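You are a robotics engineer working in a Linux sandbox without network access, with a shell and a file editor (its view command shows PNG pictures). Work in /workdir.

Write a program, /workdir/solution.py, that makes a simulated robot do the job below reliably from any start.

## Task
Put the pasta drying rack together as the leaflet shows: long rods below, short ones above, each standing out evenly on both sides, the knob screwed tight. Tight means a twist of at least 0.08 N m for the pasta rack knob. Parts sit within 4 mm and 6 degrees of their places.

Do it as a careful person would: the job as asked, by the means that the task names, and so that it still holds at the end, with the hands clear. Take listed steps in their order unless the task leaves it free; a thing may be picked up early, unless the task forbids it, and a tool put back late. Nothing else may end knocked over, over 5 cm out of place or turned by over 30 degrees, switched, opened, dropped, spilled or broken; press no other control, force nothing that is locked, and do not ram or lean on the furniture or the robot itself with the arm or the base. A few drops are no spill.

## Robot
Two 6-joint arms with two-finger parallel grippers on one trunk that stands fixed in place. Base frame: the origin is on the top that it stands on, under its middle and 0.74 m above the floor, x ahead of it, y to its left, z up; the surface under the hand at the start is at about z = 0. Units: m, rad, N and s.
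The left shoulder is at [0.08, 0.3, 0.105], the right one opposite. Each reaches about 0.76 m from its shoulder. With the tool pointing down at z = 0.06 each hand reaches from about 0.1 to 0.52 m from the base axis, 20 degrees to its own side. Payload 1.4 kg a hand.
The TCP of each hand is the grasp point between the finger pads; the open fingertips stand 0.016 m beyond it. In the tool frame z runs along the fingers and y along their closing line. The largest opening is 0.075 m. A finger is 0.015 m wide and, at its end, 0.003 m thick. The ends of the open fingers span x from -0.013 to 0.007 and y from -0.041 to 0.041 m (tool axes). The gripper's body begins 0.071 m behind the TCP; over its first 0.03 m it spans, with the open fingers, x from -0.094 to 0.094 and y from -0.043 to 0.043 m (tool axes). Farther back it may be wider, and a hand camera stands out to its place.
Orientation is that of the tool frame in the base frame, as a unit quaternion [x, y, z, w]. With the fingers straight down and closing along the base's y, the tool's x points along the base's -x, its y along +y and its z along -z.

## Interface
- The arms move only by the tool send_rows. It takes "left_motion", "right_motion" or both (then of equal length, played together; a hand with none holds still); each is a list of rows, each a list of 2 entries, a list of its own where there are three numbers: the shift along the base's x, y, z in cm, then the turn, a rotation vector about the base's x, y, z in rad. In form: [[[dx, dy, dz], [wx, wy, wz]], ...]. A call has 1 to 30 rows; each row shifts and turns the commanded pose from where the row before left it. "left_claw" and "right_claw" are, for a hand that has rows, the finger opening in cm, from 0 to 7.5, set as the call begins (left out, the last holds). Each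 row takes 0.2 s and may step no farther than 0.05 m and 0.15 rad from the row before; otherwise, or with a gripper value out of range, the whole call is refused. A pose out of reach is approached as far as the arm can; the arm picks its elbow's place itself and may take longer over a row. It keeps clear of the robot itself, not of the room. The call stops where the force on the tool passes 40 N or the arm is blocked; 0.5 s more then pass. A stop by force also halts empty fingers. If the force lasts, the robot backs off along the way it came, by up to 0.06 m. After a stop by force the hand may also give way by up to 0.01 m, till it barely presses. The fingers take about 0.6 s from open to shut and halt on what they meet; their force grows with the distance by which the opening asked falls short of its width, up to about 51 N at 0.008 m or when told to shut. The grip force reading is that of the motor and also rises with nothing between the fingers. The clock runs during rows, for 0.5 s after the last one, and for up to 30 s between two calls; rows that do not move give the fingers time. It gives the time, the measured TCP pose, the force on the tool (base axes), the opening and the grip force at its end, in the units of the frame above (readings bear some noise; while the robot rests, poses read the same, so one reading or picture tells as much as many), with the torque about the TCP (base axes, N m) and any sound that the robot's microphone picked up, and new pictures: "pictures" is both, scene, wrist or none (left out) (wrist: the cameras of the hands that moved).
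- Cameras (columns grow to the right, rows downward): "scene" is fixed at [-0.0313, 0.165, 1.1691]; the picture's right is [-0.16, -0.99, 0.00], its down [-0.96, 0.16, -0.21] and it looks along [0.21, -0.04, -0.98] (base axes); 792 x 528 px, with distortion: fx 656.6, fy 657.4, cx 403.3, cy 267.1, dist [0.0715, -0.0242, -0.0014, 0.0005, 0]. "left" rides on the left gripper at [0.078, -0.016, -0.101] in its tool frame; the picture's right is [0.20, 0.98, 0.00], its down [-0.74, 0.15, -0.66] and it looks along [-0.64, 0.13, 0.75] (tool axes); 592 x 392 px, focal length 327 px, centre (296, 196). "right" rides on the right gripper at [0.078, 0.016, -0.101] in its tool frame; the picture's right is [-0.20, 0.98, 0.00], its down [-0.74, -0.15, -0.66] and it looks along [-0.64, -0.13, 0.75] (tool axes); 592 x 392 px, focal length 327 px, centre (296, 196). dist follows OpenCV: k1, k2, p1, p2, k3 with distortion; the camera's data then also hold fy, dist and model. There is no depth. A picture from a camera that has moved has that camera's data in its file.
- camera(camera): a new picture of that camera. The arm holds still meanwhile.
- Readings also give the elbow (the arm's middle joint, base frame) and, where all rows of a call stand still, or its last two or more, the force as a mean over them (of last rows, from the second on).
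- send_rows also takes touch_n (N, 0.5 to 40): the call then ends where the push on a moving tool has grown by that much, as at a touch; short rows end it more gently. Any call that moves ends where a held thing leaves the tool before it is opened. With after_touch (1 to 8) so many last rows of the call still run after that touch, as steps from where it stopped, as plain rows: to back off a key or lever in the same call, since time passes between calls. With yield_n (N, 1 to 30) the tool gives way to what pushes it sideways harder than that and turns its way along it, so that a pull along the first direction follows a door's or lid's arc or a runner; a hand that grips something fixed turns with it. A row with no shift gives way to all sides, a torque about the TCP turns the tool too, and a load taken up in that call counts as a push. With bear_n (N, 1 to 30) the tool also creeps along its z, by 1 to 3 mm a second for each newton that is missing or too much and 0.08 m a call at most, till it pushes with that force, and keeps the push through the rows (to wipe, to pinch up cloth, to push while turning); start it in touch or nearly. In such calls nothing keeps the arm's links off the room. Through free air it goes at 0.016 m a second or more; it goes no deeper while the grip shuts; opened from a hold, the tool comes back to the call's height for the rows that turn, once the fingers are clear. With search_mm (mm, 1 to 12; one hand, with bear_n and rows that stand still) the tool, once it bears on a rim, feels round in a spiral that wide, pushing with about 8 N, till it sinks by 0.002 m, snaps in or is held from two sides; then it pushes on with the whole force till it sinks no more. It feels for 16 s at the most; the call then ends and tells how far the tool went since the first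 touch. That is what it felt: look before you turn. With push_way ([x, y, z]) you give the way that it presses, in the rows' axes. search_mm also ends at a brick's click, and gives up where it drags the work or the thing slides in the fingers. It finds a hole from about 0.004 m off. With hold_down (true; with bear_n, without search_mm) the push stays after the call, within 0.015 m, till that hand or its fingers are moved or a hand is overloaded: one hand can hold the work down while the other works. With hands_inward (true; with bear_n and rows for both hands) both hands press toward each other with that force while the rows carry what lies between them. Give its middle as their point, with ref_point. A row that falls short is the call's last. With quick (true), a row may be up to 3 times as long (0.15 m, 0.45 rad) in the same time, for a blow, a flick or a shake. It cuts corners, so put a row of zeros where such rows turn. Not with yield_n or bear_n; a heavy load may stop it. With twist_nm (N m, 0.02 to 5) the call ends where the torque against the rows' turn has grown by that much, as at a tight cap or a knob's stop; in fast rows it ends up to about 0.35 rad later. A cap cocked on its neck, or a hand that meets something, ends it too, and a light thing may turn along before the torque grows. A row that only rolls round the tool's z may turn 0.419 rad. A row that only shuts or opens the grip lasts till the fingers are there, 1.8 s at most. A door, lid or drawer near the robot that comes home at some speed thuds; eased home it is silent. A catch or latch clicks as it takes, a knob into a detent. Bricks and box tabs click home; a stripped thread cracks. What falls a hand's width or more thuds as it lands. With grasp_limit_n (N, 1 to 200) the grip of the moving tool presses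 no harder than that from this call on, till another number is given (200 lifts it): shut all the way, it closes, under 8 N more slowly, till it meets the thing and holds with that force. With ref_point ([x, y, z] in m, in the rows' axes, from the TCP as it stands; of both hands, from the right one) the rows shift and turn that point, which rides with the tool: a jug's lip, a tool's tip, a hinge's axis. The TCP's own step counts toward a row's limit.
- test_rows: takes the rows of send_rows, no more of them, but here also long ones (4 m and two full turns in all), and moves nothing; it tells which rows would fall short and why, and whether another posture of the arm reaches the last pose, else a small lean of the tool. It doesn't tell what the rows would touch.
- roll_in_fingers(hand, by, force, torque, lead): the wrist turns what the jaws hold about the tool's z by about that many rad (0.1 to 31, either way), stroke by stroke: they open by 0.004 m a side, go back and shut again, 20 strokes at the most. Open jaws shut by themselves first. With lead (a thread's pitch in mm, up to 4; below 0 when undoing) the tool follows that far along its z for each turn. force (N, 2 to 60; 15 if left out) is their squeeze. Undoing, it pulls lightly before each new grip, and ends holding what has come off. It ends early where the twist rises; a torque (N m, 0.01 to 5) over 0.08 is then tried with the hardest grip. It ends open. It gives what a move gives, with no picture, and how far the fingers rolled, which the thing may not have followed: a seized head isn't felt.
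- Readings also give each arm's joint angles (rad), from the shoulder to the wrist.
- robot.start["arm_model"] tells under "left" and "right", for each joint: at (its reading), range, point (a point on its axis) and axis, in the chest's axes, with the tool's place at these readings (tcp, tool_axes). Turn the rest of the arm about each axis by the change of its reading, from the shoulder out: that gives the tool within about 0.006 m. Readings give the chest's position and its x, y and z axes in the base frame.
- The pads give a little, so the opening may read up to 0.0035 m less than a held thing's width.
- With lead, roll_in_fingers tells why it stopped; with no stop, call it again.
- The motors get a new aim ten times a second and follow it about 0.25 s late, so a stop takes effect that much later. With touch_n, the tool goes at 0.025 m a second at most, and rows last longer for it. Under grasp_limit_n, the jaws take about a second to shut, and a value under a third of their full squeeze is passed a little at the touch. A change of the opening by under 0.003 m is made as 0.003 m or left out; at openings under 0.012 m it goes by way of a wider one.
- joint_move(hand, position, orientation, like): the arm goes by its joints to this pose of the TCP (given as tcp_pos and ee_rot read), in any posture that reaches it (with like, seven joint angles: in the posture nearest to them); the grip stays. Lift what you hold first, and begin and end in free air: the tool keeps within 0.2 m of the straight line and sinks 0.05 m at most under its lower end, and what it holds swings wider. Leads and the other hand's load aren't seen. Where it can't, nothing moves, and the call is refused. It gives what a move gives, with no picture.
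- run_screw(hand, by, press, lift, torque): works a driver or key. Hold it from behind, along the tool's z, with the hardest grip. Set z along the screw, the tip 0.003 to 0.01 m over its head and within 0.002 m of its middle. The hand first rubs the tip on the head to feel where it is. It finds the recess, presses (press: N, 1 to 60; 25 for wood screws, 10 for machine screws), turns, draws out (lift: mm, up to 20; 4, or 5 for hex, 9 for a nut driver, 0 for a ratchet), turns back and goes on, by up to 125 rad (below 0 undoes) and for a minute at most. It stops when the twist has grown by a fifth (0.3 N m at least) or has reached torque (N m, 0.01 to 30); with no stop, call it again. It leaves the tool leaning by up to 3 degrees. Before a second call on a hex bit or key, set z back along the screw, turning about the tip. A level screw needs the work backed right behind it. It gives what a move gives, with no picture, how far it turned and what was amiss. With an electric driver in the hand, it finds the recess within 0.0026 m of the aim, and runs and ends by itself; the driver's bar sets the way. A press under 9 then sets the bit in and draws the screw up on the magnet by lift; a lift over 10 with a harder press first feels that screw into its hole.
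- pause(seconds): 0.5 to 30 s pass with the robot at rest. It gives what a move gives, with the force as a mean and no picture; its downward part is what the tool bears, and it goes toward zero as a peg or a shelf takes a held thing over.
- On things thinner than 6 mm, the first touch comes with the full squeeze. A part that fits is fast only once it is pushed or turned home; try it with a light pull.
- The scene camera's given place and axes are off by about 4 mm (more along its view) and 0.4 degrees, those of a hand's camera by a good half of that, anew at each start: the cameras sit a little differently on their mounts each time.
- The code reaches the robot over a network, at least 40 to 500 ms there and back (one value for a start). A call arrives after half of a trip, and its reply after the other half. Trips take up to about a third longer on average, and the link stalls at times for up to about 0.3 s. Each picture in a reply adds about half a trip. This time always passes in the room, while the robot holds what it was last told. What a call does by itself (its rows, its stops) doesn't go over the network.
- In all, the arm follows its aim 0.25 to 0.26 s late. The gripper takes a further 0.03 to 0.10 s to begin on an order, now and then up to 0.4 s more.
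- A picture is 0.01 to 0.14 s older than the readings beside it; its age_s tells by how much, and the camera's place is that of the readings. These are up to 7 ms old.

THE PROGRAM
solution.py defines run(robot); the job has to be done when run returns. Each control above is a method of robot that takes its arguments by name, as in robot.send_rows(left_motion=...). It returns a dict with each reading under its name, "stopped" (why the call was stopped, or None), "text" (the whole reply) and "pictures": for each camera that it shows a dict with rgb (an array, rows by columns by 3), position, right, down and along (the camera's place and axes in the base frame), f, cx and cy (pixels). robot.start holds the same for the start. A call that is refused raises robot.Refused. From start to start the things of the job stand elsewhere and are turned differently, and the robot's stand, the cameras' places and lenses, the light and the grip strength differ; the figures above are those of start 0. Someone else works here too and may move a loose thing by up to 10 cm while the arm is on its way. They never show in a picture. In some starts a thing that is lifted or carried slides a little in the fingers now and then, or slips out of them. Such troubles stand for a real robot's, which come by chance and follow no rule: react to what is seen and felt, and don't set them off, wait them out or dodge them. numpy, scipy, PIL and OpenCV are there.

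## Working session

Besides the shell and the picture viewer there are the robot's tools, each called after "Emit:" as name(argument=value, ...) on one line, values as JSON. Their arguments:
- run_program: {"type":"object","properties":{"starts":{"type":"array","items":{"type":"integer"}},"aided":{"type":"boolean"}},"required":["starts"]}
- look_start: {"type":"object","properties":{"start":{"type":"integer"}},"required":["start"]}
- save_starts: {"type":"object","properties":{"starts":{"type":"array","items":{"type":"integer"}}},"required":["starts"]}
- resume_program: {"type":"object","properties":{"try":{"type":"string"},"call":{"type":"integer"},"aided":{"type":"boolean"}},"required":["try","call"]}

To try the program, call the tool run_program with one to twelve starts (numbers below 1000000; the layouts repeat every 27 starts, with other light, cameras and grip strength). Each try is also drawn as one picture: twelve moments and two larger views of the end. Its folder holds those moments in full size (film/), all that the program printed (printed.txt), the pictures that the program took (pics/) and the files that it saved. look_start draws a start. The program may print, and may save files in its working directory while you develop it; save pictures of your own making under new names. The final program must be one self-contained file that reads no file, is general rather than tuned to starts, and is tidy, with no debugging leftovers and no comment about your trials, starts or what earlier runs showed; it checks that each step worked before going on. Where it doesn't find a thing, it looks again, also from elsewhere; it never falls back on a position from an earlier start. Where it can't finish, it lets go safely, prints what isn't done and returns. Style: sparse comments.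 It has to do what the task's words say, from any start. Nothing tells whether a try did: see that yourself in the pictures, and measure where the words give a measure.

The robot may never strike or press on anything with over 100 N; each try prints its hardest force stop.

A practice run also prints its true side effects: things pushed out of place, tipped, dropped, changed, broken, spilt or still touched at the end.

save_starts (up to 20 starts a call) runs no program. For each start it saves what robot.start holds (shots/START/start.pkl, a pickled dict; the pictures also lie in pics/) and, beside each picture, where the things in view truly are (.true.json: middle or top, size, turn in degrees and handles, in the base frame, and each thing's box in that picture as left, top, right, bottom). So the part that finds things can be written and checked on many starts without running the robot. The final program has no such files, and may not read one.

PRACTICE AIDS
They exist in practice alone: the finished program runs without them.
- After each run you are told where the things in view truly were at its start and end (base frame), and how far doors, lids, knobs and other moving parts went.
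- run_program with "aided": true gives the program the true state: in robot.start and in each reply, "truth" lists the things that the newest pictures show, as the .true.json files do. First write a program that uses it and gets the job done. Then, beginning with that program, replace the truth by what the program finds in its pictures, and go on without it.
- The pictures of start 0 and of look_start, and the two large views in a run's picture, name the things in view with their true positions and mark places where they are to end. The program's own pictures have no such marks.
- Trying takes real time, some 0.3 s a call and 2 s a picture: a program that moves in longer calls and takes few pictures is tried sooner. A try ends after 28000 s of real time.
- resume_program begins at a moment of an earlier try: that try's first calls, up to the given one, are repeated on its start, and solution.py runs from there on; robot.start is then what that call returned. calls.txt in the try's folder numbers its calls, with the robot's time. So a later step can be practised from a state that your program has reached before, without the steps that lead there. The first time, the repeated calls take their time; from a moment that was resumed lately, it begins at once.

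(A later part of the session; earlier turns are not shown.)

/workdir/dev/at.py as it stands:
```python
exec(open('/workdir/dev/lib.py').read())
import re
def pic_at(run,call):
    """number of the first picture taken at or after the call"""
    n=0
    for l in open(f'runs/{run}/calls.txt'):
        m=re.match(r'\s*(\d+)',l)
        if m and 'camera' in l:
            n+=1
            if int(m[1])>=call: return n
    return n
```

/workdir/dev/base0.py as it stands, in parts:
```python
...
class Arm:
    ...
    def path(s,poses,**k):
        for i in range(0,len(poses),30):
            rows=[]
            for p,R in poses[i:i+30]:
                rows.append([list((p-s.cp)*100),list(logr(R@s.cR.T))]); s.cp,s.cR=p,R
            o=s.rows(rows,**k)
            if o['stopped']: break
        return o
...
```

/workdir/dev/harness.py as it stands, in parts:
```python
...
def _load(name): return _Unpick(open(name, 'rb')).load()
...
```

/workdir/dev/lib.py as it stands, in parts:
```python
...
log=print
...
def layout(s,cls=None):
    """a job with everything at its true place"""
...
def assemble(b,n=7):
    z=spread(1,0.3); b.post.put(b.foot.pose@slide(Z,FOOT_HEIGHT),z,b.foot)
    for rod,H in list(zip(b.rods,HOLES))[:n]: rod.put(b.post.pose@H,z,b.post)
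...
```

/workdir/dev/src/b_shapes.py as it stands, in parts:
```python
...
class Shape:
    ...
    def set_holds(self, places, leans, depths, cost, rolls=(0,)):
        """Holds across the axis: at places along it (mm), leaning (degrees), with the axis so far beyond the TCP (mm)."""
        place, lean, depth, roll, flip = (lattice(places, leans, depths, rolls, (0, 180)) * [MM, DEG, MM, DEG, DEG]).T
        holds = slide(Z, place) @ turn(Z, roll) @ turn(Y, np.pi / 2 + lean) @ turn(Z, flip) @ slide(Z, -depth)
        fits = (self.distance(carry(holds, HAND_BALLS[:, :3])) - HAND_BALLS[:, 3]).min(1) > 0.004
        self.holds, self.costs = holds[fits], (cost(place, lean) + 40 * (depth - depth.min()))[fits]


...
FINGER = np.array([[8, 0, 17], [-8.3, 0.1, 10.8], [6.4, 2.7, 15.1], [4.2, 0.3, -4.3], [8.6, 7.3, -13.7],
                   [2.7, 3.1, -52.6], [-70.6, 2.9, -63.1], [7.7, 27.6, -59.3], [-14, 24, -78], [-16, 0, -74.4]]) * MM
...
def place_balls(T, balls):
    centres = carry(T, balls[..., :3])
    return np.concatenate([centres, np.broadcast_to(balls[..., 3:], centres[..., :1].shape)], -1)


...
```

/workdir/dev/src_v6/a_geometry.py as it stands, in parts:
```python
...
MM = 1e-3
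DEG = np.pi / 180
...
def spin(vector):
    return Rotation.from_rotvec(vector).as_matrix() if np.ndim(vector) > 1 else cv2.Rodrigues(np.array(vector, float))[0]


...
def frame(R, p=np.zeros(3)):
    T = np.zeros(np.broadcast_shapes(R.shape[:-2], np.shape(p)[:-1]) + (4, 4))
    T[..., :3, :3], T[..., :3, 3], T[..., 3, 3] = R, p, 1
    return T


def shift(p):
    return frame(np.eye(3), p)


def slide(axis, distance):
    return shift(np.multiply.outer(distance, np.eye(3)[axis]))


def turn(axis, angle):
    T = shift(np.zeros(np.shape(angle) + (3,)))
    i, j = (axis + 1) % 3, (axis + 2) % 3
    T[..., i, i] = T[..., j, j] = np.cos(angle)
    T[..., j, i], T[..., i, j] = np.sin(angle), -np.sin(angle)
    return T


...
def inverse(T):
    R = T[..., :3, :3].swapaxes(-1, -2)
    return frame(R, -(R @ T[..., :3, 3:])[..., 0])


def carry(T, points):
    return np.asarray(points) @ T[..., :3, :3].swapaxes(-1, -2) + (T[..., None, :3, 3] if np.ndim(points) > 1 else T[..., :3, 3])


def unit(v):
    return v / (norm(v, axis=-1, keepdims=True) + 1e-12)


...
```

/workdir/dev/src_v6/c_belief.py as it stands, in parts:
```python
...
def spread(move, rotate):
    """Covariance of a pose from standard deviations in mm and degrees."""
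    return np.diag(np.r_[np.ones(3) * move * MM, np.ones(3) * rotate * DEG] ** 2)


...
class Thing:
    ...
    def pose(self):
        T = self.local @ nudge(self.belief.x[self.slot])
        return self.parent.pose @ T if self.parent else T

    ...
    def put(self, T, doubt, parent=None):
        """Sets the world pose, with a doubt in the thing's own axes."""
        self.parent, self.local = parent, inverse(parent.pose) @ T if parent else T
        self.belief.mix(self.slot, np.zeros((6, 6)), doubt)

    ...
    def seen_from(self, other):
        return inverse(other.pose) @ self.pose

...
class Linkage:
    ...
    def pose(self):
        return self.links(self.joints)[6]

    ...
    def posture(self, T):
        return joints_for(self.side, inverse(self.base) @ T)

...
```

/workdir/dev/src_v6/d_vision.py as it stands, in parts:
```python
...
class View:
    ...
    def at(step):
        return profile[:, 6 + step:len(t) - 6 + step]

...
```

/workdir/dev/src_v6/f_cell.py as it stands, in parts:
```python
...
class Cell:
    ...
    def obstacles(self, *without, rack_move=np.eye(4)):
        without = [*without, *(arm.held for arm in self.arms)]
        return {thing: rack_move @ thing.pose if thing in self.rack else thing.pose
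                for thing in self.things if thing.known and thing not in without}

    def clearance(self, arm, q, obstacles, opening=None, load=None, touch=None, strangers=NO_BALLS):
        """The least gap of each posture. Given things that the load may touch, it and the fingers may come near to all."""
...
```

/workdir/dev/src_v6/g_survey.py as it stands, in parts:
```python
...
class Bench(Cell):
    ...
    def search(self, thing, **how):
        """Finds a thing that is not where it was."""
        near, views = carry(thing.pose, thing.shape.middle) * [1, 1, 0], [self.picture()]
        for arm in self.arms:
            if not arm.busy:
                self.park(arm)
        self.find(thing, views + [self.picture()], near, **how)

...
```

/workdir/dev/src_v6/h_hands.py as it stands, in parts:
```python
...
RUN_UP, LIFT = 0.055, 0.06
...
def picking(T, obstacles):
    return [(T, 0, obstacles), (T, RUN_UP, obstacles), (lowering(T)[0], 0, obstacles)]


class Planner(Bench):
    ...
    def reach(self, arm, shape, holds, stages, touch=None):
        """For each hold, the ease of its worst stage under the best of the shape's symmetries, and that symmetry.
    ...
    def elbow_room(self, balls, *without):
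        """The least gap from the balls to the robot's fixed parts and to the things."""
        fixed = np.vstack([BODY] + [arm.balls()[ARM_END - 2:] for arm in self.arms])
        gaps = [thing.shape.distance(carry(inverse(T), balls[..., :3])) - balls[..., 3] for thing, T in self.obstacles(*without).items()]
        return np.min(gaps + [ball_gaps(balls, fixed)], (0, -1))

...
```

View /workdir/dev/v.png

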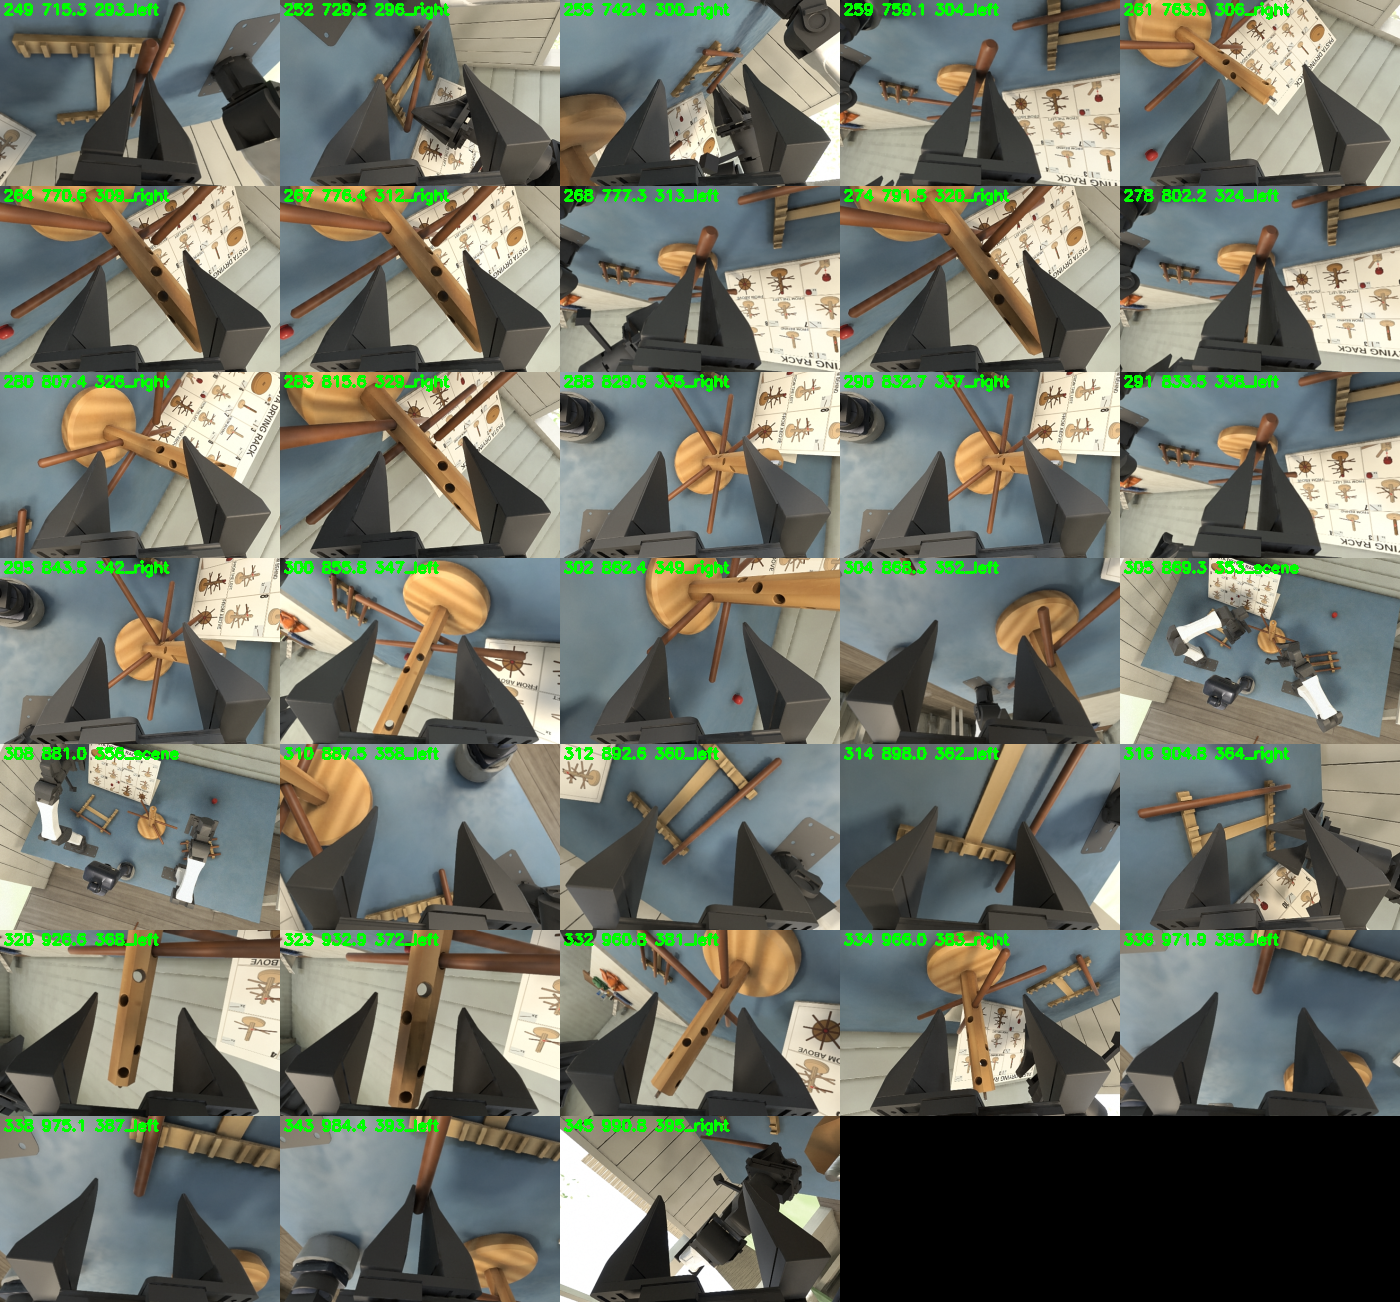

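```bash
cd /workdir; python - <<'E'
import cv2,numpy as np
d='runs/036_start125/pics/'
def c(n,x,y,h=70): 
    im=cv2.imread(d+n+'.png')[max(y-h,0):max(y-h,0)+2*h,x-h:x+h]; im=cv2.resize(im,(460,460),interpolation=cv2.INTER_CUBIC); cv2.putText(im,n,(4,20),0,0.6,(0,255,0),2); return im
cv2.imwrite('dev/v.png',np.vstack([np.hstack([c('312_right',320,110),c('320_right',320,110),c('329_right',320,110)]),np.hstack([c('335_right',325,175),c('337_right',325,175),c('342_right',325,175)])]))
E
```

```text
(no output)
```

View /workdir/dev/v.png

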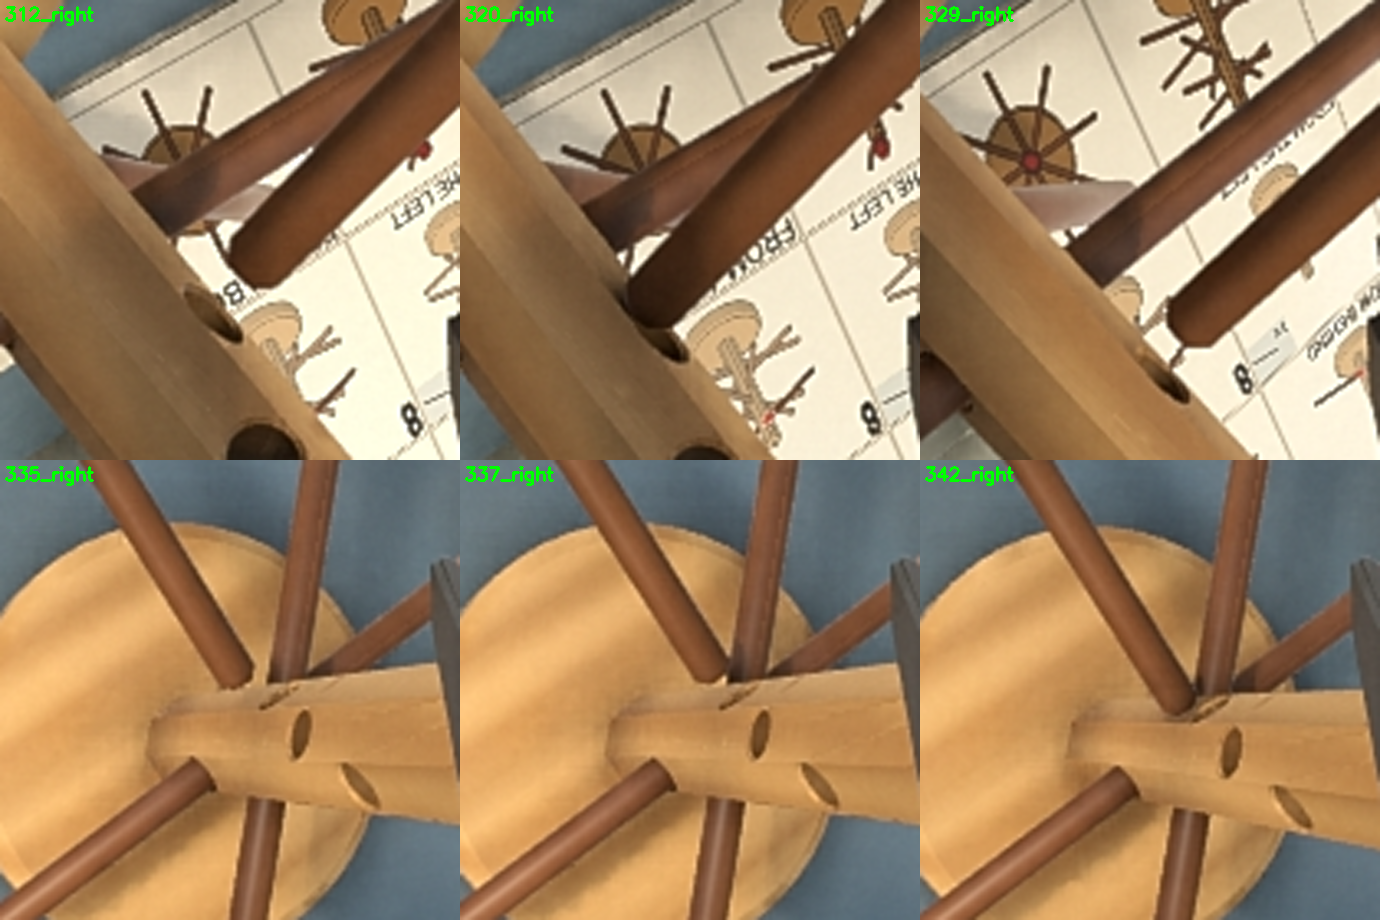

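```bash
cd /workdir; python - <<'E'
import cv2,numpy as np
d='runs/036_start125/pics/'
def c(n,x=310,y=150,h=90): 
    im=cv2.imread(d+n+'.png')[max(y-h,0):max(y-h,0)+2*h,x-h:x+h]; im=cv2.resize((255*(im/255)**0.6).astype(np.uint8),(345,345),interpolation=cv2.INTER_CUBIC); cv2.putText(im,n,(4,20),0,0.6,(0,255,0),2); return im
cv2.imwrite('dev/v.png',np.vstack([np.hstack([c('230_left'),c('288_left'),c('293_left'),c('304_left')]),np.hstack([c('313_left'),c('324_left'),c('338_left'),c('296_right',260,140,110)])]))
E
```

```text
(no output)
```

View /workdir/dev/v.png

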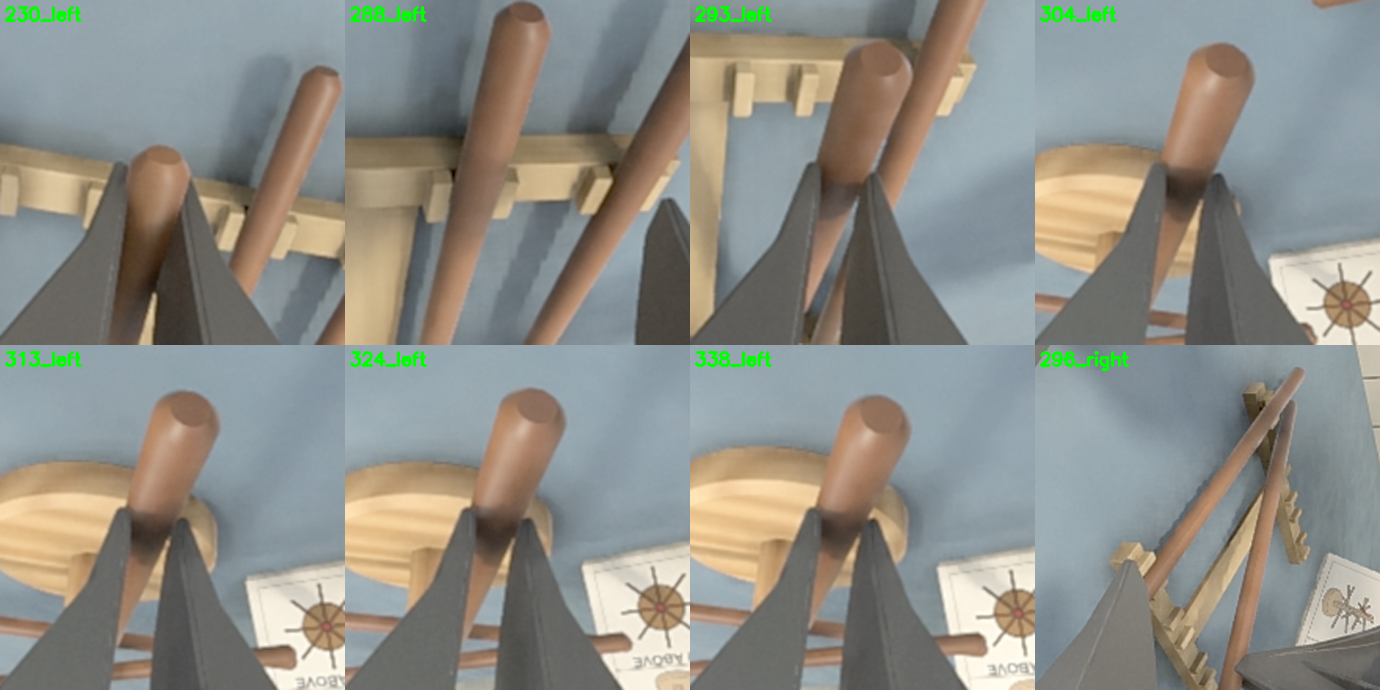

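```bash
cd /workdir; cat > dev/t73.py <<'E'
exec(open('/workdir/dev/at.py').read())
def P(s):
    v=np.array(re.search(r'\[([^\]]*)\]',s)[1].split(),float); return frame(spin(v[3:]*DEG),v[:3]*MM)
def margin(H):
    T=inverse(H); a=unit(T[[0,2],2]); n=np.array([-a[1],a[0]]); n*=np.sign(n[1])
    return (FINGER[:2][:,[0,2]]-T[[0,2],3])@n/MM, np.arctan2(n[0],n[1])/DEG
rows=[]
for d in sorted(sum((glob.glob(f'runs/{r}*') for r in sys.argv[1:]),[])):
    if not os.path.exists(d+'/log.txt'): continue
    cur=None
    for l in open(d+'/log.txt'):
        b=l.split('] ',1)[-1]
        if b.startswith('lift ') and 'hold' in b:
            cur=dict(d=d[5:],call=l.split()[0][1:],kind=b.split()[1],plan=P(b),ev=[]) if ' rod ' in b else None
        elif cur and b.startswith('lift done'): cur['got']=P(b); cur['w']=b.split()[-1]; rows.append(cur)
        elif cur and b.startswith('has_entered done'): cur['ev'].append(b.split()[-1][0])
        elif cur and b.startswith('SETBACK'): cur['ev'].append('DROP' if 'left the' in b else b[8:45]); cur=None
        elif cur and b.startswith(('leave','lay_down')): cur=None
print(len(rows))
for r in sorted(rows,key=lambda r:margin(r['got'])[0].max()):
    m,a=margin(r['got']); m0,a0=margin(r['plan'])
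    if m.max()<7 or r['ev'] not in (['T'],[]): print(r['d'],r['call'],r['kind'],f"at {r['plan'][2,3]*1e3:.0f} plan",np.round(m0),round(a0),'got',np.round(m,1),round(a),'w',r['w'],r['ev'])
M=np.array([[margin(r['plan'])[0].max(),margin(r['got'])[0].max()] for r in rows]); print(np.percentile(M[:,1]-M[:,0],[1,5,25,50,75,95]), (M[:,0]<9).mean())
E
python dev/t73.py 029 030 031 032 035
```

```text
349
035_start118 287 short at -94 plan [14.  8.] 0 got [-0.7 -2.7] -14 w 10.3 ['the right arm cannot go that way @ pr']
035_start116 224 long at -49 plan [12. 10.] -14 got [-1.7  0.9] -30 w 10.3 ['DROP']
030_start48 265 long at -48 plan [ 6. -0.] 0 got [ 2.4 -3.8] 0 w 10.7 ['T']
030_start30 434 short at -80 plan [4. 2.] -14 got [2.5 0.5] -14 w 10.6 ['T']
030_start28 519 short at -68 plan [4. 2.] -14 got [2.7 0.6] -14 w 10.9 ['DROP']
029_start16 606 long at -118 plan [2. 4.] -28 got [0.8 3. ] -28 w 10.7 ['the long rod cannot be seen at its pl']
029_start16 646 long at -137 plan [4. 2.] -14 got [3.6 1.6] -14 w 10.9 ['the long rod cannot be seen at its pl']
032_start61 589 short at -51 plan [4. 2.] -14 got [4.6 2.5] -14 w 10.8 ['T']
029_start5 233 long at -48 plan [ 6. -0.] 0 got [ 4.7 -1.1] -2 w 10.5 ['T']
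035_start118 392 short at -60 plan [ 6. -0.] 0 got [ 4.9 -1.3] 0 w 10.6 ['T']
035_start117 327 long at -48 plan [ 6. -0.] 0 got [ 5.1 -1.7] 2 w 10.5 ['T']
030_start28 563 short at -74 plan [4. 2.] -14 got [5.1 3. ] -14 w 10.9 ['T']
035_start123 321 short at -97 plan [ 8. -2.] 14 got [ 5.1 -4.8] 14 w 10.5 ['T']
035_start115 132 long at -134 plan [14.  8.] 0 got [5.2 0.5] -5 w 10.6 ['T']
029_start5 287 long at -51 plan [4. 2.] -14 got [5.9 3.8] -14 w 10.8 ['T']
030_start30 107 long at -45 plan [ 8. -2.] 14 got [ 6.  -4.2] 15 w 10.6 ['T']
035_start120 454 short at -51 plan [ 8. -2.] 14 got [ 6.7 -3.5] 15 w 10.6 ['T']
032_start57 203 long at -45 plan [ 8. -2.] 14 got [ 6.7 -2.4] 11 w 10.7 ['T']
032_start60 167 long at -113 plan [12. 10.] -14 got [4.5 6.7] -28 w 10.6 ['T']
032_start60 451 short at -71 plan [ 6. -0.] 0 got [7.  0.6] 1 w 10.6 ['T']
032_start61 271 long at -48 plan [ 6. -0.] 0 got [ 7.  -0.3] 4 w 10.8 ['T']
030_start48 136 long at -107 plan [ 9. -4.] 28 got [ 7.4 -5.6] 27 w 10.7 ['F', 'F', 'F', 'the long rod does not go in @ run/run']
032_start60 418 short at -94 plan [14.  8.] 0 got [7.7 4. ] -9 w 10.6 ['the right arm cannot go that way @ pr']
029_start5 164 long at -134 plan [14.  8.] 0 got [10.4  4.2] 0 w 10.8 ['F', 'T']
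029_start10 676 long at -120 plan [10. -6.] 42 got [10.6 -4.9] 42 w 10.5 ['the long rod cannot be seen at its pl']
029_start10 236 long at -49 plan [16.  6.] 14 got [11.3 -0.5] 22 w 10.8 ['F', 'T']
035_start117 146 long at -113 plan [12. 10.] -14 got [11.6  9.4] -14 w 10.9 ['F', 'T']
029_start16 315 short at -94 plan [14.  8.] 0 got [11.6  5.4] 0 w 10.9 ['F', 'T']
030_start28 327 long at -47 plan [16.  6.] 14 got [11.6  0.7] 18 w 10.9 ['the right arm stopped: out of reach @']
029_start4 588 long at -134 plan [14.  8.] 0 got [11.7  6.3] -3 w 10.6 ['the long rod cannot be seen at its pl']
030_start51 191 long at -135 plan [12. 10.] -14 got [12. 10.] -14 w 10.8 ['F', 'T']
029_start15 65 long at -135 plan [12. 10.] -14 got [12.2  9.9] -14 w 10.9 ['F', 'T']
030_start50 229 long at -135 plan [16.  3.] 28 got [12.2 -0.6] 26 w 10.6 ['F', 'T']
032_start59 296 long at -134 plan [14.  8.] 0 got [12.8  6.6] 0 w 10.8 ['F', 'T']
032_start76 119 long at -47 plan [16.  6.] 14 got [13.   3.5] 12 w 10.8 ['DROP']
035_start117 246 long at -134 plan [14.  8.] 0 got [13.1  6.7] 0 w 10.9 ['F', 'T']
030_start35 230 long at -112 plan [14.  8.] 0 got [13.2  7. ] 0 w 10.8 ['F', 'T']
030_start30 304 short at -93 plan [16.  6.] 14 got [13.2  3.3] 14 w 10.9 ['F', 'F', 'F', 'the short rod does not go in @ run/ru']
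032_start53 203 long at -47 plan [16.  6.] 14 got [13.2  3.2] 14 w 10.8 ['F', 'T']
032_start76 139 long at -135 plan [16.  3.] 28 got [13.3  0.2] 28 w 10.8 ['F', 'T']
035_start120 335 short at -95 plan [16.  6.] 14 got [13.6  3.7] 14 w 10.8 ['F', 'T']
029_start5 430 short at -93 plan [16.  6.] 14 got [13.9  4.1] 13 w 10.8 ['F', 'T']
030_start39 404 short at -95 plan [16.  6.] 14 got [13.9  4. ] 14 w 10.7 ['F', 'T']
030_start29 226 long at -112 plan [14.  8.] 0 got [13.9  7.7] 0 w 10.8 ['F', 'T']
032_start64 405 short at -95 plan [16.  6.] 14 got [13.9  3.9] 14 w 10.9 ['F', 'T']
035_start120 421 short at -95 plan [16.  6.] 14 got [14.   2.1] 22 w 10.8 ['the short rod cannot be seen at its p']
030_start28 132 long at -47 plan [16.  6.] 14 got [14.3  4.4] 14 w 10.9 ['F', 'T']
029_start11 298 short at -94 plan [14.  8.] 0 got [14.6  8.6] 0 w 10.8 ['F', 'T']
030_start29 325 short at -94 plan [14.  8.] 0 got [14.7  8.7] 0 w 10.8 ['F', 'T']
029_start5 98 long at -134 plan [14.  8.] 0 got [15.   8.6] 1 w 10.8 ['the right arm stopped: out of reach @']
030_start50 449 short at -93 plan [16.  6.] 14 got [15.   5.1] 14 w 10.8 ['no free way for the left arm @ thread']
029_start16 87 long at -134 plan [14.  8.] 0 got [15.2  9. ] 0 w 10.9 ['F', 'T']
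030_start48 389 short at -94 plan [14.  8.] 0 got [15.3  9.1] 0 w 10.7 ['F', 'T']
030_start29 389 short at -94 plan [14.  8.] 0 got [15.3  9.1] 0 w 10.8 ['F', 'T']
032_start72 366 short at -95 plan [16.  3.] 28 got [15.5  2.2] 28 w 10.8 ['F', 'T']
030_start35 349 short at -94 plan [14.  8.] 0 got [15.5  9.3] 0 w 10.8 ['F', 'T']
030_start29 91 long at -47 plan [16.  3.] 28 got [15.5  2.7] 26 w 10.7 ['F', 'T']
030_start41 367 short at -95 plan [16.  3.] 28 got [15.6  2.4] 28 w 10.9 ['F', 'T']
030_start49 429 short at -93 plan [16.  6.] 14 got [15.6  5.7] 14 w 10.9 ['F', 'T']
030_start28 440 short at -95 plan [16.  6.] 14 got [15.7  5.7] 14 w 10.9 ['the short rod cannot be seen at its p']
032_start61 452 short at -94 plan [14.  8.] 0 got [16.4 10.9] -2 w 10.8 ['the short rod cannot be seen at its p']
035_start118 368 short at -49 plan [16.  6.] 14 got [17.1  7.3] 13 w 10.8 ['DROP']
[-7.0071 -3.53   -1.2878 -0.3067  0.6997  2.0281] 0.05157593123209169
```

```bash
cd /workdir; cat > dev/t74.py <<'E'
import glob,os,re
for d in sorted(glob.glob('runs/0[23]*')):
    if not os.path.exists(d+'/log.txt'): continue
    L=[l for l in open(d+'/log.txt') if '   fit ' not in l]
    for i,l in enumerate(L):
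        if 'SETBACK' in l and 'left the' in l:
            lf=[k for k in L[:i] if '] lift ' in k and 'hold' in k][-1:]
            st=[k for k in L[i:] if 'study done True' in k][:1]
            print(d[5:],l.split()[0],l.split('@')[1].strip().replace('attempt/','')[-50:],'|',' '.join(lf[0].split()[3:6]) if lf else '','|',re.sub(' +',' ',st[0].split('True')[1].strip()) if st else '')
E
python dev/t74.py; cat > dev/t75.py <<'E'
exec(open('/workdir/dev/lib.py').read())
b=layout(26); assemble(b,6); b.rack=[b.foot,b.post,*b.rods[:6]]; rod=b.rods[6]
print(b.foot.pose[:3,3],b.bounds)
for x in np.arange(0.72,0.03,-0.04):
    row=''
    for y in np.arange(0.7,-0.71,-0.05):
        n=m=0
        for yaw in np.arange(0,180,20)*DEG:
            T=shift([x,y,0])@turn(Z,yaw)@rod.shape.restings[0]@turn(Z,b.dice.uniform(0,1))
            if b.elbow_room(place_balls(T,rod.shape.balls),rod)<-0.002: continue
            m+=1; n+=max(b.reach(a,rod.shape,rod.shape.holds,picking(T,b.obstacles(rod)))[0].max() for a in b.arms)>0.04
        row+=' ·' if not m else ' #' if n==m else f' {int(10*n/m)}'
    print(f'{x:.2f}',row,flush=True)
E
timeout 550 python dev/t75.py
```

```text
027_start18 [481 fetch/lay_down/move/drive/send | knob left 0.81 | 
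029_start6 [256 lift/glide/follow/drive/send | long rod left | [283.5 367.5 42.8 -68.4 62.9 72.1]
030_start28 [464 lay_down/move/travel/drive/send | short rod right | [199.6 20.4 5.5 -9.2 89.8 9.2]
030_start28 [533 present/move/travel/drive/send | short rod left | [ 312.2 -10.5 4.2 -124.7 4.5 125.6]
032_start59 [502 present/move/travel/drive/send | knob right 0.19 | [ 382.5 -183.2 0.1 -0.3 -0. 0.3]
032_start60 [409 lift/glide/follow/drive/send | short rod right | [ 254.8 -220.7 18.1 94.1 48.2 -92.7]
032_start76 [130 present/move/travel/drive/send | long rod right | [231.7 79.9 27.3 78.9 64.5 -80.1]
035_start116 [237 present/move/travel/drive/send | long rod left | [364.5 258.1 19.8 -75.1 64.7 70.9]
035_start118 [381 present/move/travel/drive/send | short rod right | [ 349.8 -218.2 6.4 -45.5 78.3 23.9]
[0.375 0.159 0.   ] [[-0.25   -0.55   -1.    ]
 [ 0.72    0.6804  1.    ]]
0.72  0 0 · · · · · · · · · 0 0 0 1 1 1 2 4 4 3 4 4 2 2 2 0 0 0
0.68  0 0 · · · · · · · · · 0 0 1 2 2 5 4 6 5 5 4 4 3 1 2 0 0 0
0.64  0 0 · · · · · · · · · 0 2 2 4 4 5 6 6 6 6 6 5 5 4 2 1 0 0
0.60  0 0 · · · · · · · · · 0 1 1 3 6 7 7 8 7 8 8 6 5 5 3 2 0 0
0.56  1 6 · · · · · · · · · 0 0 3 5 8 7 # # # # # # 8 5 4 2 0 0
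0.52  3 8 7 # # # # # # # 5 6 4 4 5 8 # # # # # # # # # 4 1 0 0
0.48  3 7 # # # # # # # # 5 0 6 6 8 # # # # # # # # # # 5 3 0 0
0.44  4 6 # # # # # # 6 5 · · · 2 8 # # # # # # # # # # 5 3 0 0
0.40  5 7 # # # # # # # 0 · · · 0 8 # # # # # # # # # # 6 4 0 0
0.36  5 8 # # # # # # 7 0 · · · # 7 · · · # # # # # # # 8 4 0 0
0.32  5 8 # # · # # # 6 2 · · · 7 0 · · · # # # # # # # 8 5 0 0
0.28  6 # # · · · · · 6 6 # 5 3 # # · · · # # # # # # # 7 3 0 0
0.24  6 8 # · · · · 0 6 6 # 6 6 # # · · · # # # # # # 8 5 4 0 0
0.20  6 8 # · · · · · 5 6 5 6 # # # # # # # # # # # # 6 5 3 0 0
0.16  6 8 # # · · · · 0 7 6 8 # # # # # # # # # 7 8 8 6 4 3 0 0
0.12  5 7 # # # # # # · # 6 # # # # # # # 5 0 · 0 3 8 5 4 2 0 0
0.08  5 6 # # # # · · · · · 8 # 8 # # · # · · · · · 8 5 3 1 0 0
0.04  3 5 # # # # · · · · · 8 8 # · # 6 6 · · · · · 4 3 2 2 0 0
```

```bash
cd /workdir; cp -r dev/src dev/src_v7; cat > dev/t76.py <<'E'
exec(open('/workdir/dev/lib.py').read())
def bite(hold): return np.sum(carry(hold, FINGER[:2])[..., :2] * unit(hold[..., None, :2, 2]), -1).max(-1)
b=layout(26); assemble(b,6); b.rack=[b.foot,b.post,*b.rods[:6]]; rod=b.rods[6]; sh=rod.shape
rng=np.random.default_rng(1); Ts=[]
while len(Ts)<500:
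    T=shift([rng.uniform(0.05,0.7),rng.uniform(-0.55,0.6),0])@turn(Z,rng.uniform(0,7))@sh.restings[0]@turn(Z,rng.uniform(0,1))
    if b.elbow_room(place_balls(T,sh.balls),rod)>-0.002: Ts.append(T)
C=[shift([0.597,-0.034,0])@turn(Z,-77*DEG)@sh.restings[0]@turn(Z,r*DEG) for r in (0,4,8,12)]
for name,leans,depths,op,least in [('now',42,(3,11),38,0),('op28',42,(3,11),28,0),('firm',42,(3,8,11),38,5.5),('firm op28',42,(3,8,11),28,5.5),('firm op28 56',56,(3,8,11,14),28,5.5),('nip',42,(3,8,11,14),38,2.5),('nip28',42,(3,8,11,14),28,2.5),('nip28 56',56,(3,8,11,14),28,2.5),('nip28 56 18',56,(3,8,11,14,18),28,2.5)]:
    sh.set_holds(-np.linspace(48, sh.half / MM - 16, 5), range(-leans,leans+1,14), depths, cost=lambda place, lean: 0*lean); sh.jaws=op*MM,0
    H=sh.holds[bite(sh.holds)>least*MM]
    f=lambda T:max(b.reach(a,sh,H,picking(T,b.obstacles(rod)))[0].max() for a in b.arms)
    e=np.array([f(T) for T in Ts])
    print(name,len(H),(e>0.04).mean(),(e>0.15).mean(),np.round([f(T) for T in C],2),flush=True)
E
timeout 570 python dev/t76.py
```

```text
now 125 0.858 0.804 [-0.01 -0.   -0.   -0.01]
op28 125 0.878 0.85 [-0.01 -0.   -0.   -0.01]
firm 155 0.846 0.762 [-0.   -0.   -0.   -0.01]
firm op28 155 0.864 0.83 [-0.   -0.   -0.   -0.01]
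firm op28 56 205 0.9 0.87 [-0.   -0.   -0.   -0.01]
nip 230 0.894 0.87 [-0. -0. -0. -0.]
```

```bash
cd /workdir; cat > dev/t77.py <<'E'
exec(open('/workdir/dev/lib.py').read())
def bite(hold): return np.sum(carry(hold, FINGER[:2])[..., :2] * unit(hold[..., None, :2, 2]), -1).max(-1)
b=layout(26); z=spread(1,0.3); b.foot.put(shift([0.377,0.153,0])@turn(Z,-53*DEG),z); assemble(b,6); b.rack=[b.foot,b.post,*b.rods[:6]]; rod=b.rods[6]; sh=rod.shape
b.leaflet.put(shift([0.63,0.347,0])@turn(Z,7*DEG)@slide(X,-0.0965),z)
T=shift([0.597,-0.034,0])@turn(Z,-77*DEG)@sh.restings[0]
sh.set_holds(-np.linspace(48, sh.half / MM - 16, 5), range(-56,57,14), (3,8,11,14,18), cost=lambda place, lean: 0*lean)
H=sh.holds[bite(sh.holds)>2*MM]; G=np.concatenate(sh.symmetries[:,None]@H); W=T@G; a=b.arms[1]
room=a.room(W); ok=room>0
ob=b.obstacles(rod); q=a.posture(W[ok])
c0=b.clearance(a,q,{},opening=0.028,touch=()); c1=b.clearance(a,q,ob,opening=0.028,touch=())
roll=np.degrees(np.arccos(-(unit(G[ok][:,:3,2]*[1,1,0])@T[:3,:3].T)[:,2])); lean=np.degrees(np.arcsin(G[ok][:,2,2]))
R=np.c_[roll,lean,G[ok][:,2,3]*1e3,bite(G[ok])*1e3,room[ok],a.room(W[ok]@slide(Z,-RUN_UP)),a.room(slide(Z,LIFT)@W[ok]),c0*1e3,c1*1e3]
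R=R[R[:,-2]>-10]; print(np.round(R[np.argsort(-np.minimum(R[:,-1]/30,R[:,4:7].min(1)))][:25],1))
E
timeout 570 python dev/t77.py
```

```text
[[ 30.  -28.   91.    2.9   2.4   2.1   2.4   4.5   4.5]
 [ 30.  -28.  -39.5   2.9   3.3   3.4   2.4   4.5   4.5]
 [ 30.   28.   85.5   2.9   1.3   1.    1.3   4.5   4.5]
 [ 30.  -28.  -85.5   2.9   2.8   3.5   1.6   4.5   4.5]
 [ 30.  -28.  102.5   2.9   2.3   2.    2.3   4.5   4.5]
 [ 30.   28.   74.    2.9   1.2   0.9   1.2   4.5   4.5]
 [ 30.  -28.   79.5   2.9   2.5   2.2   2.5   4.5   4.5]
 [ 30.  -28.   68.    2.9   2.6   2.3   2.6   4.5   4.5]
 [ 30.   28.   62.5   2.9   1.1   0.7   1.1   4.5   4.5]
 [ 30.   28.   51.    2.9   1.    0.6   1.    4.5   4.5]
 [ 30.   28.   39.5   2.9   0.8   0.5   0.8   4.5   4.5]
 [ 30.  -28.   56.5   2.9   2.7   2.5   2.7   4.5   4.5]
 [ 30.  -28.  -51.    2.9   3.2   3.5   2.2   4.5   4.5]
 [ 30.  -28.  -74.    2.9   2.9   3.6   1.9   4.5   3.9]
 [ 30.  -28.  -62.5   2.9   3.1   3.6   2.1   4.5   2.9]
 [ 30.  -42.   71.5   4.6   2.2   1.7   2.2  -0.9  -0.9]
 [ 30.  -42.   94.5   4.6   1.9   1.4   1.9  -0.9  -0.9]
 [ 30.  -42.   83.    4.6   2.    1.5   2.   -0.9  -0.9]
 [ 30.  -42.   60.    4.6   2.3   1.8   2.3  -0.9  -0.9]
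 [ 30.  -42.  106.    4.6   1.7   1.2   1.7  -0.9  -0.9]
 [ 30.    0.  -48.    3.    1.1   1.    1.1  -1.6  -1.6]
 [ 30.   -0.   48.    3.    3.    3.4   1.9  -1.6  -1.6]
 [ 30.   -0.   82.5   3.    2.2   2.2   2.2  -1.6  -1.6]
 [ 30.   -0.   71.    3.    2.1   2.1   2.1  -1.6  -1.6]
 [ 30.   -0.   59.5   3.    2.    2.    2.   -1.6  -1.6]]
```

```bash
cd /workdir; cat > dev/t78.py <<'E'
exec(open('/workdir/dev/at.py').read())
def bite(hold): return np.sum(carry(hold, FINGER[:2])[..., :2] * unit(hold[..., None, :2, 2]), -1)
rows=[]
for d in sorted(sum((glob.glob(f'runs/{r}*') for r in sys.argv[1:]),[])):
    if not os.path.exists(d+'/dbg/001.pkl'): continue
    pic=0; inp=False
    for l in open(d+'/log.txt'):
        m=re.search(r'   fit (\d+)\.',l)
        if m: pic=int(m[1])
        if 'has_entered done' in l or ('SETBACK' in l and 'present' in l):
            try: b=_load(f'{d}/dbg/{pic:03d}.pkl')[0]
            except Exception as e: continue
            for a in b.arms:
                if a.held and 'rod' in a.held.name:
                    H=inverse(a.held.seen_from(a)); rows.append((round(bite(H).max()*1e3,1),round(bite(H).min()*1e3,1),round(H[2,3]*1e3),a.held.name,d[5:],l.strip()[:70]))
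print(len(rows))
for r in sorted(rows)[:28]: print(*r)
E
timeout 500 python dev/t78.py 029 030 031 032 035
```

```text
381
-1.0 -2.7 -97 short rod 035_start118 [307 880s] SETBACK the right arm cannot go that way @ present/settle/s
1.9 0.2 -68 short rod 030_start28 [533 1482s] SETBACK the left arm stopped: stopped in row 20 (left hand
2.1 0.1 -63 short rod 030_start30 [465 1224s] has_entered done True
2.2 -4.1 -48 long rod 030_start48 [292 838s] has_entered done True
2.8 0.5 -161 long rod 029_start16 [674 1965s] SETBACK the long rod cannot be seen at its place @ attempt
2.8 0.9 -118 long rod 029_start16 [626 1705s] SETBACK the long rod cannot be seen at its place @ attempt
2.9 -1.4 -134 long rod 035_start115 [161 469s] has_entered done True
3.2 1.0 -48 short rod 032_start61 [616 2038s] has_entered done True
3.3 0.4 -52 long rod 035_start116 [237 664s] SETBACK the left arm stopped: stopped in row 5 (left hand):
3.3 1.0 -50 long rod 029_start5 [315 921s] has_entered done True
3.4 1.4 -73 short rod 030_start28 [596 1668s] has_entered done True
3.6 0.5 -114 long rod 032_start60 [200 495s] has_entered done True
3.7 -2.5 -47 long rod 035_start117 [350 1014s] has_entered done True
3.9 0.5 -137 long rod 035_start117 [280 821s] has_entered done False
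4.0 -9.2 -108 long rod 030_start48 [205 589s] has_entered done False
4.0 -2.3 -47 long rod 029_start5 [264 766s] has_entered done True
4.3 -5.7 -99 short rod 035_start123 [349 929s] has_entered done True
4.5 -1.7 -57 short rod 035_start118 [416 1177s] has_entered done True
4.6 1.3 -138 long rod 035_start117 [299 874s] has_entered done True
4.7 -1.3 -72 short rod 032_start60 [481 1220s] has_entered done True
4.9 -8.3 -109 long rod 030_start48 [167 486s] has_entered done False
5.0 -1.2 -126 long rod 032_start61 [298 808s] has_entered done True
5.6 -4.5 -44 long rod 030_start30 [136 354s] has_entered done True
6.1 -7.0 -112 long rod 030_start48 [189 547s] has_entered done False
6.2 -3.9 -50 short rod 035_start120 [484 1395s] has_entered done True
6.3 -3.6 -45 long rod 032_start57 [227 600s] has_entered done True
6.7 -3.3 -89 short rod 030_start48 [503 1450s] has_entered done True
7.1 3.7 -93 short rod 032_start60 [436 1102s] SETBACK the right arm cannot go that way @ present/settle/
```

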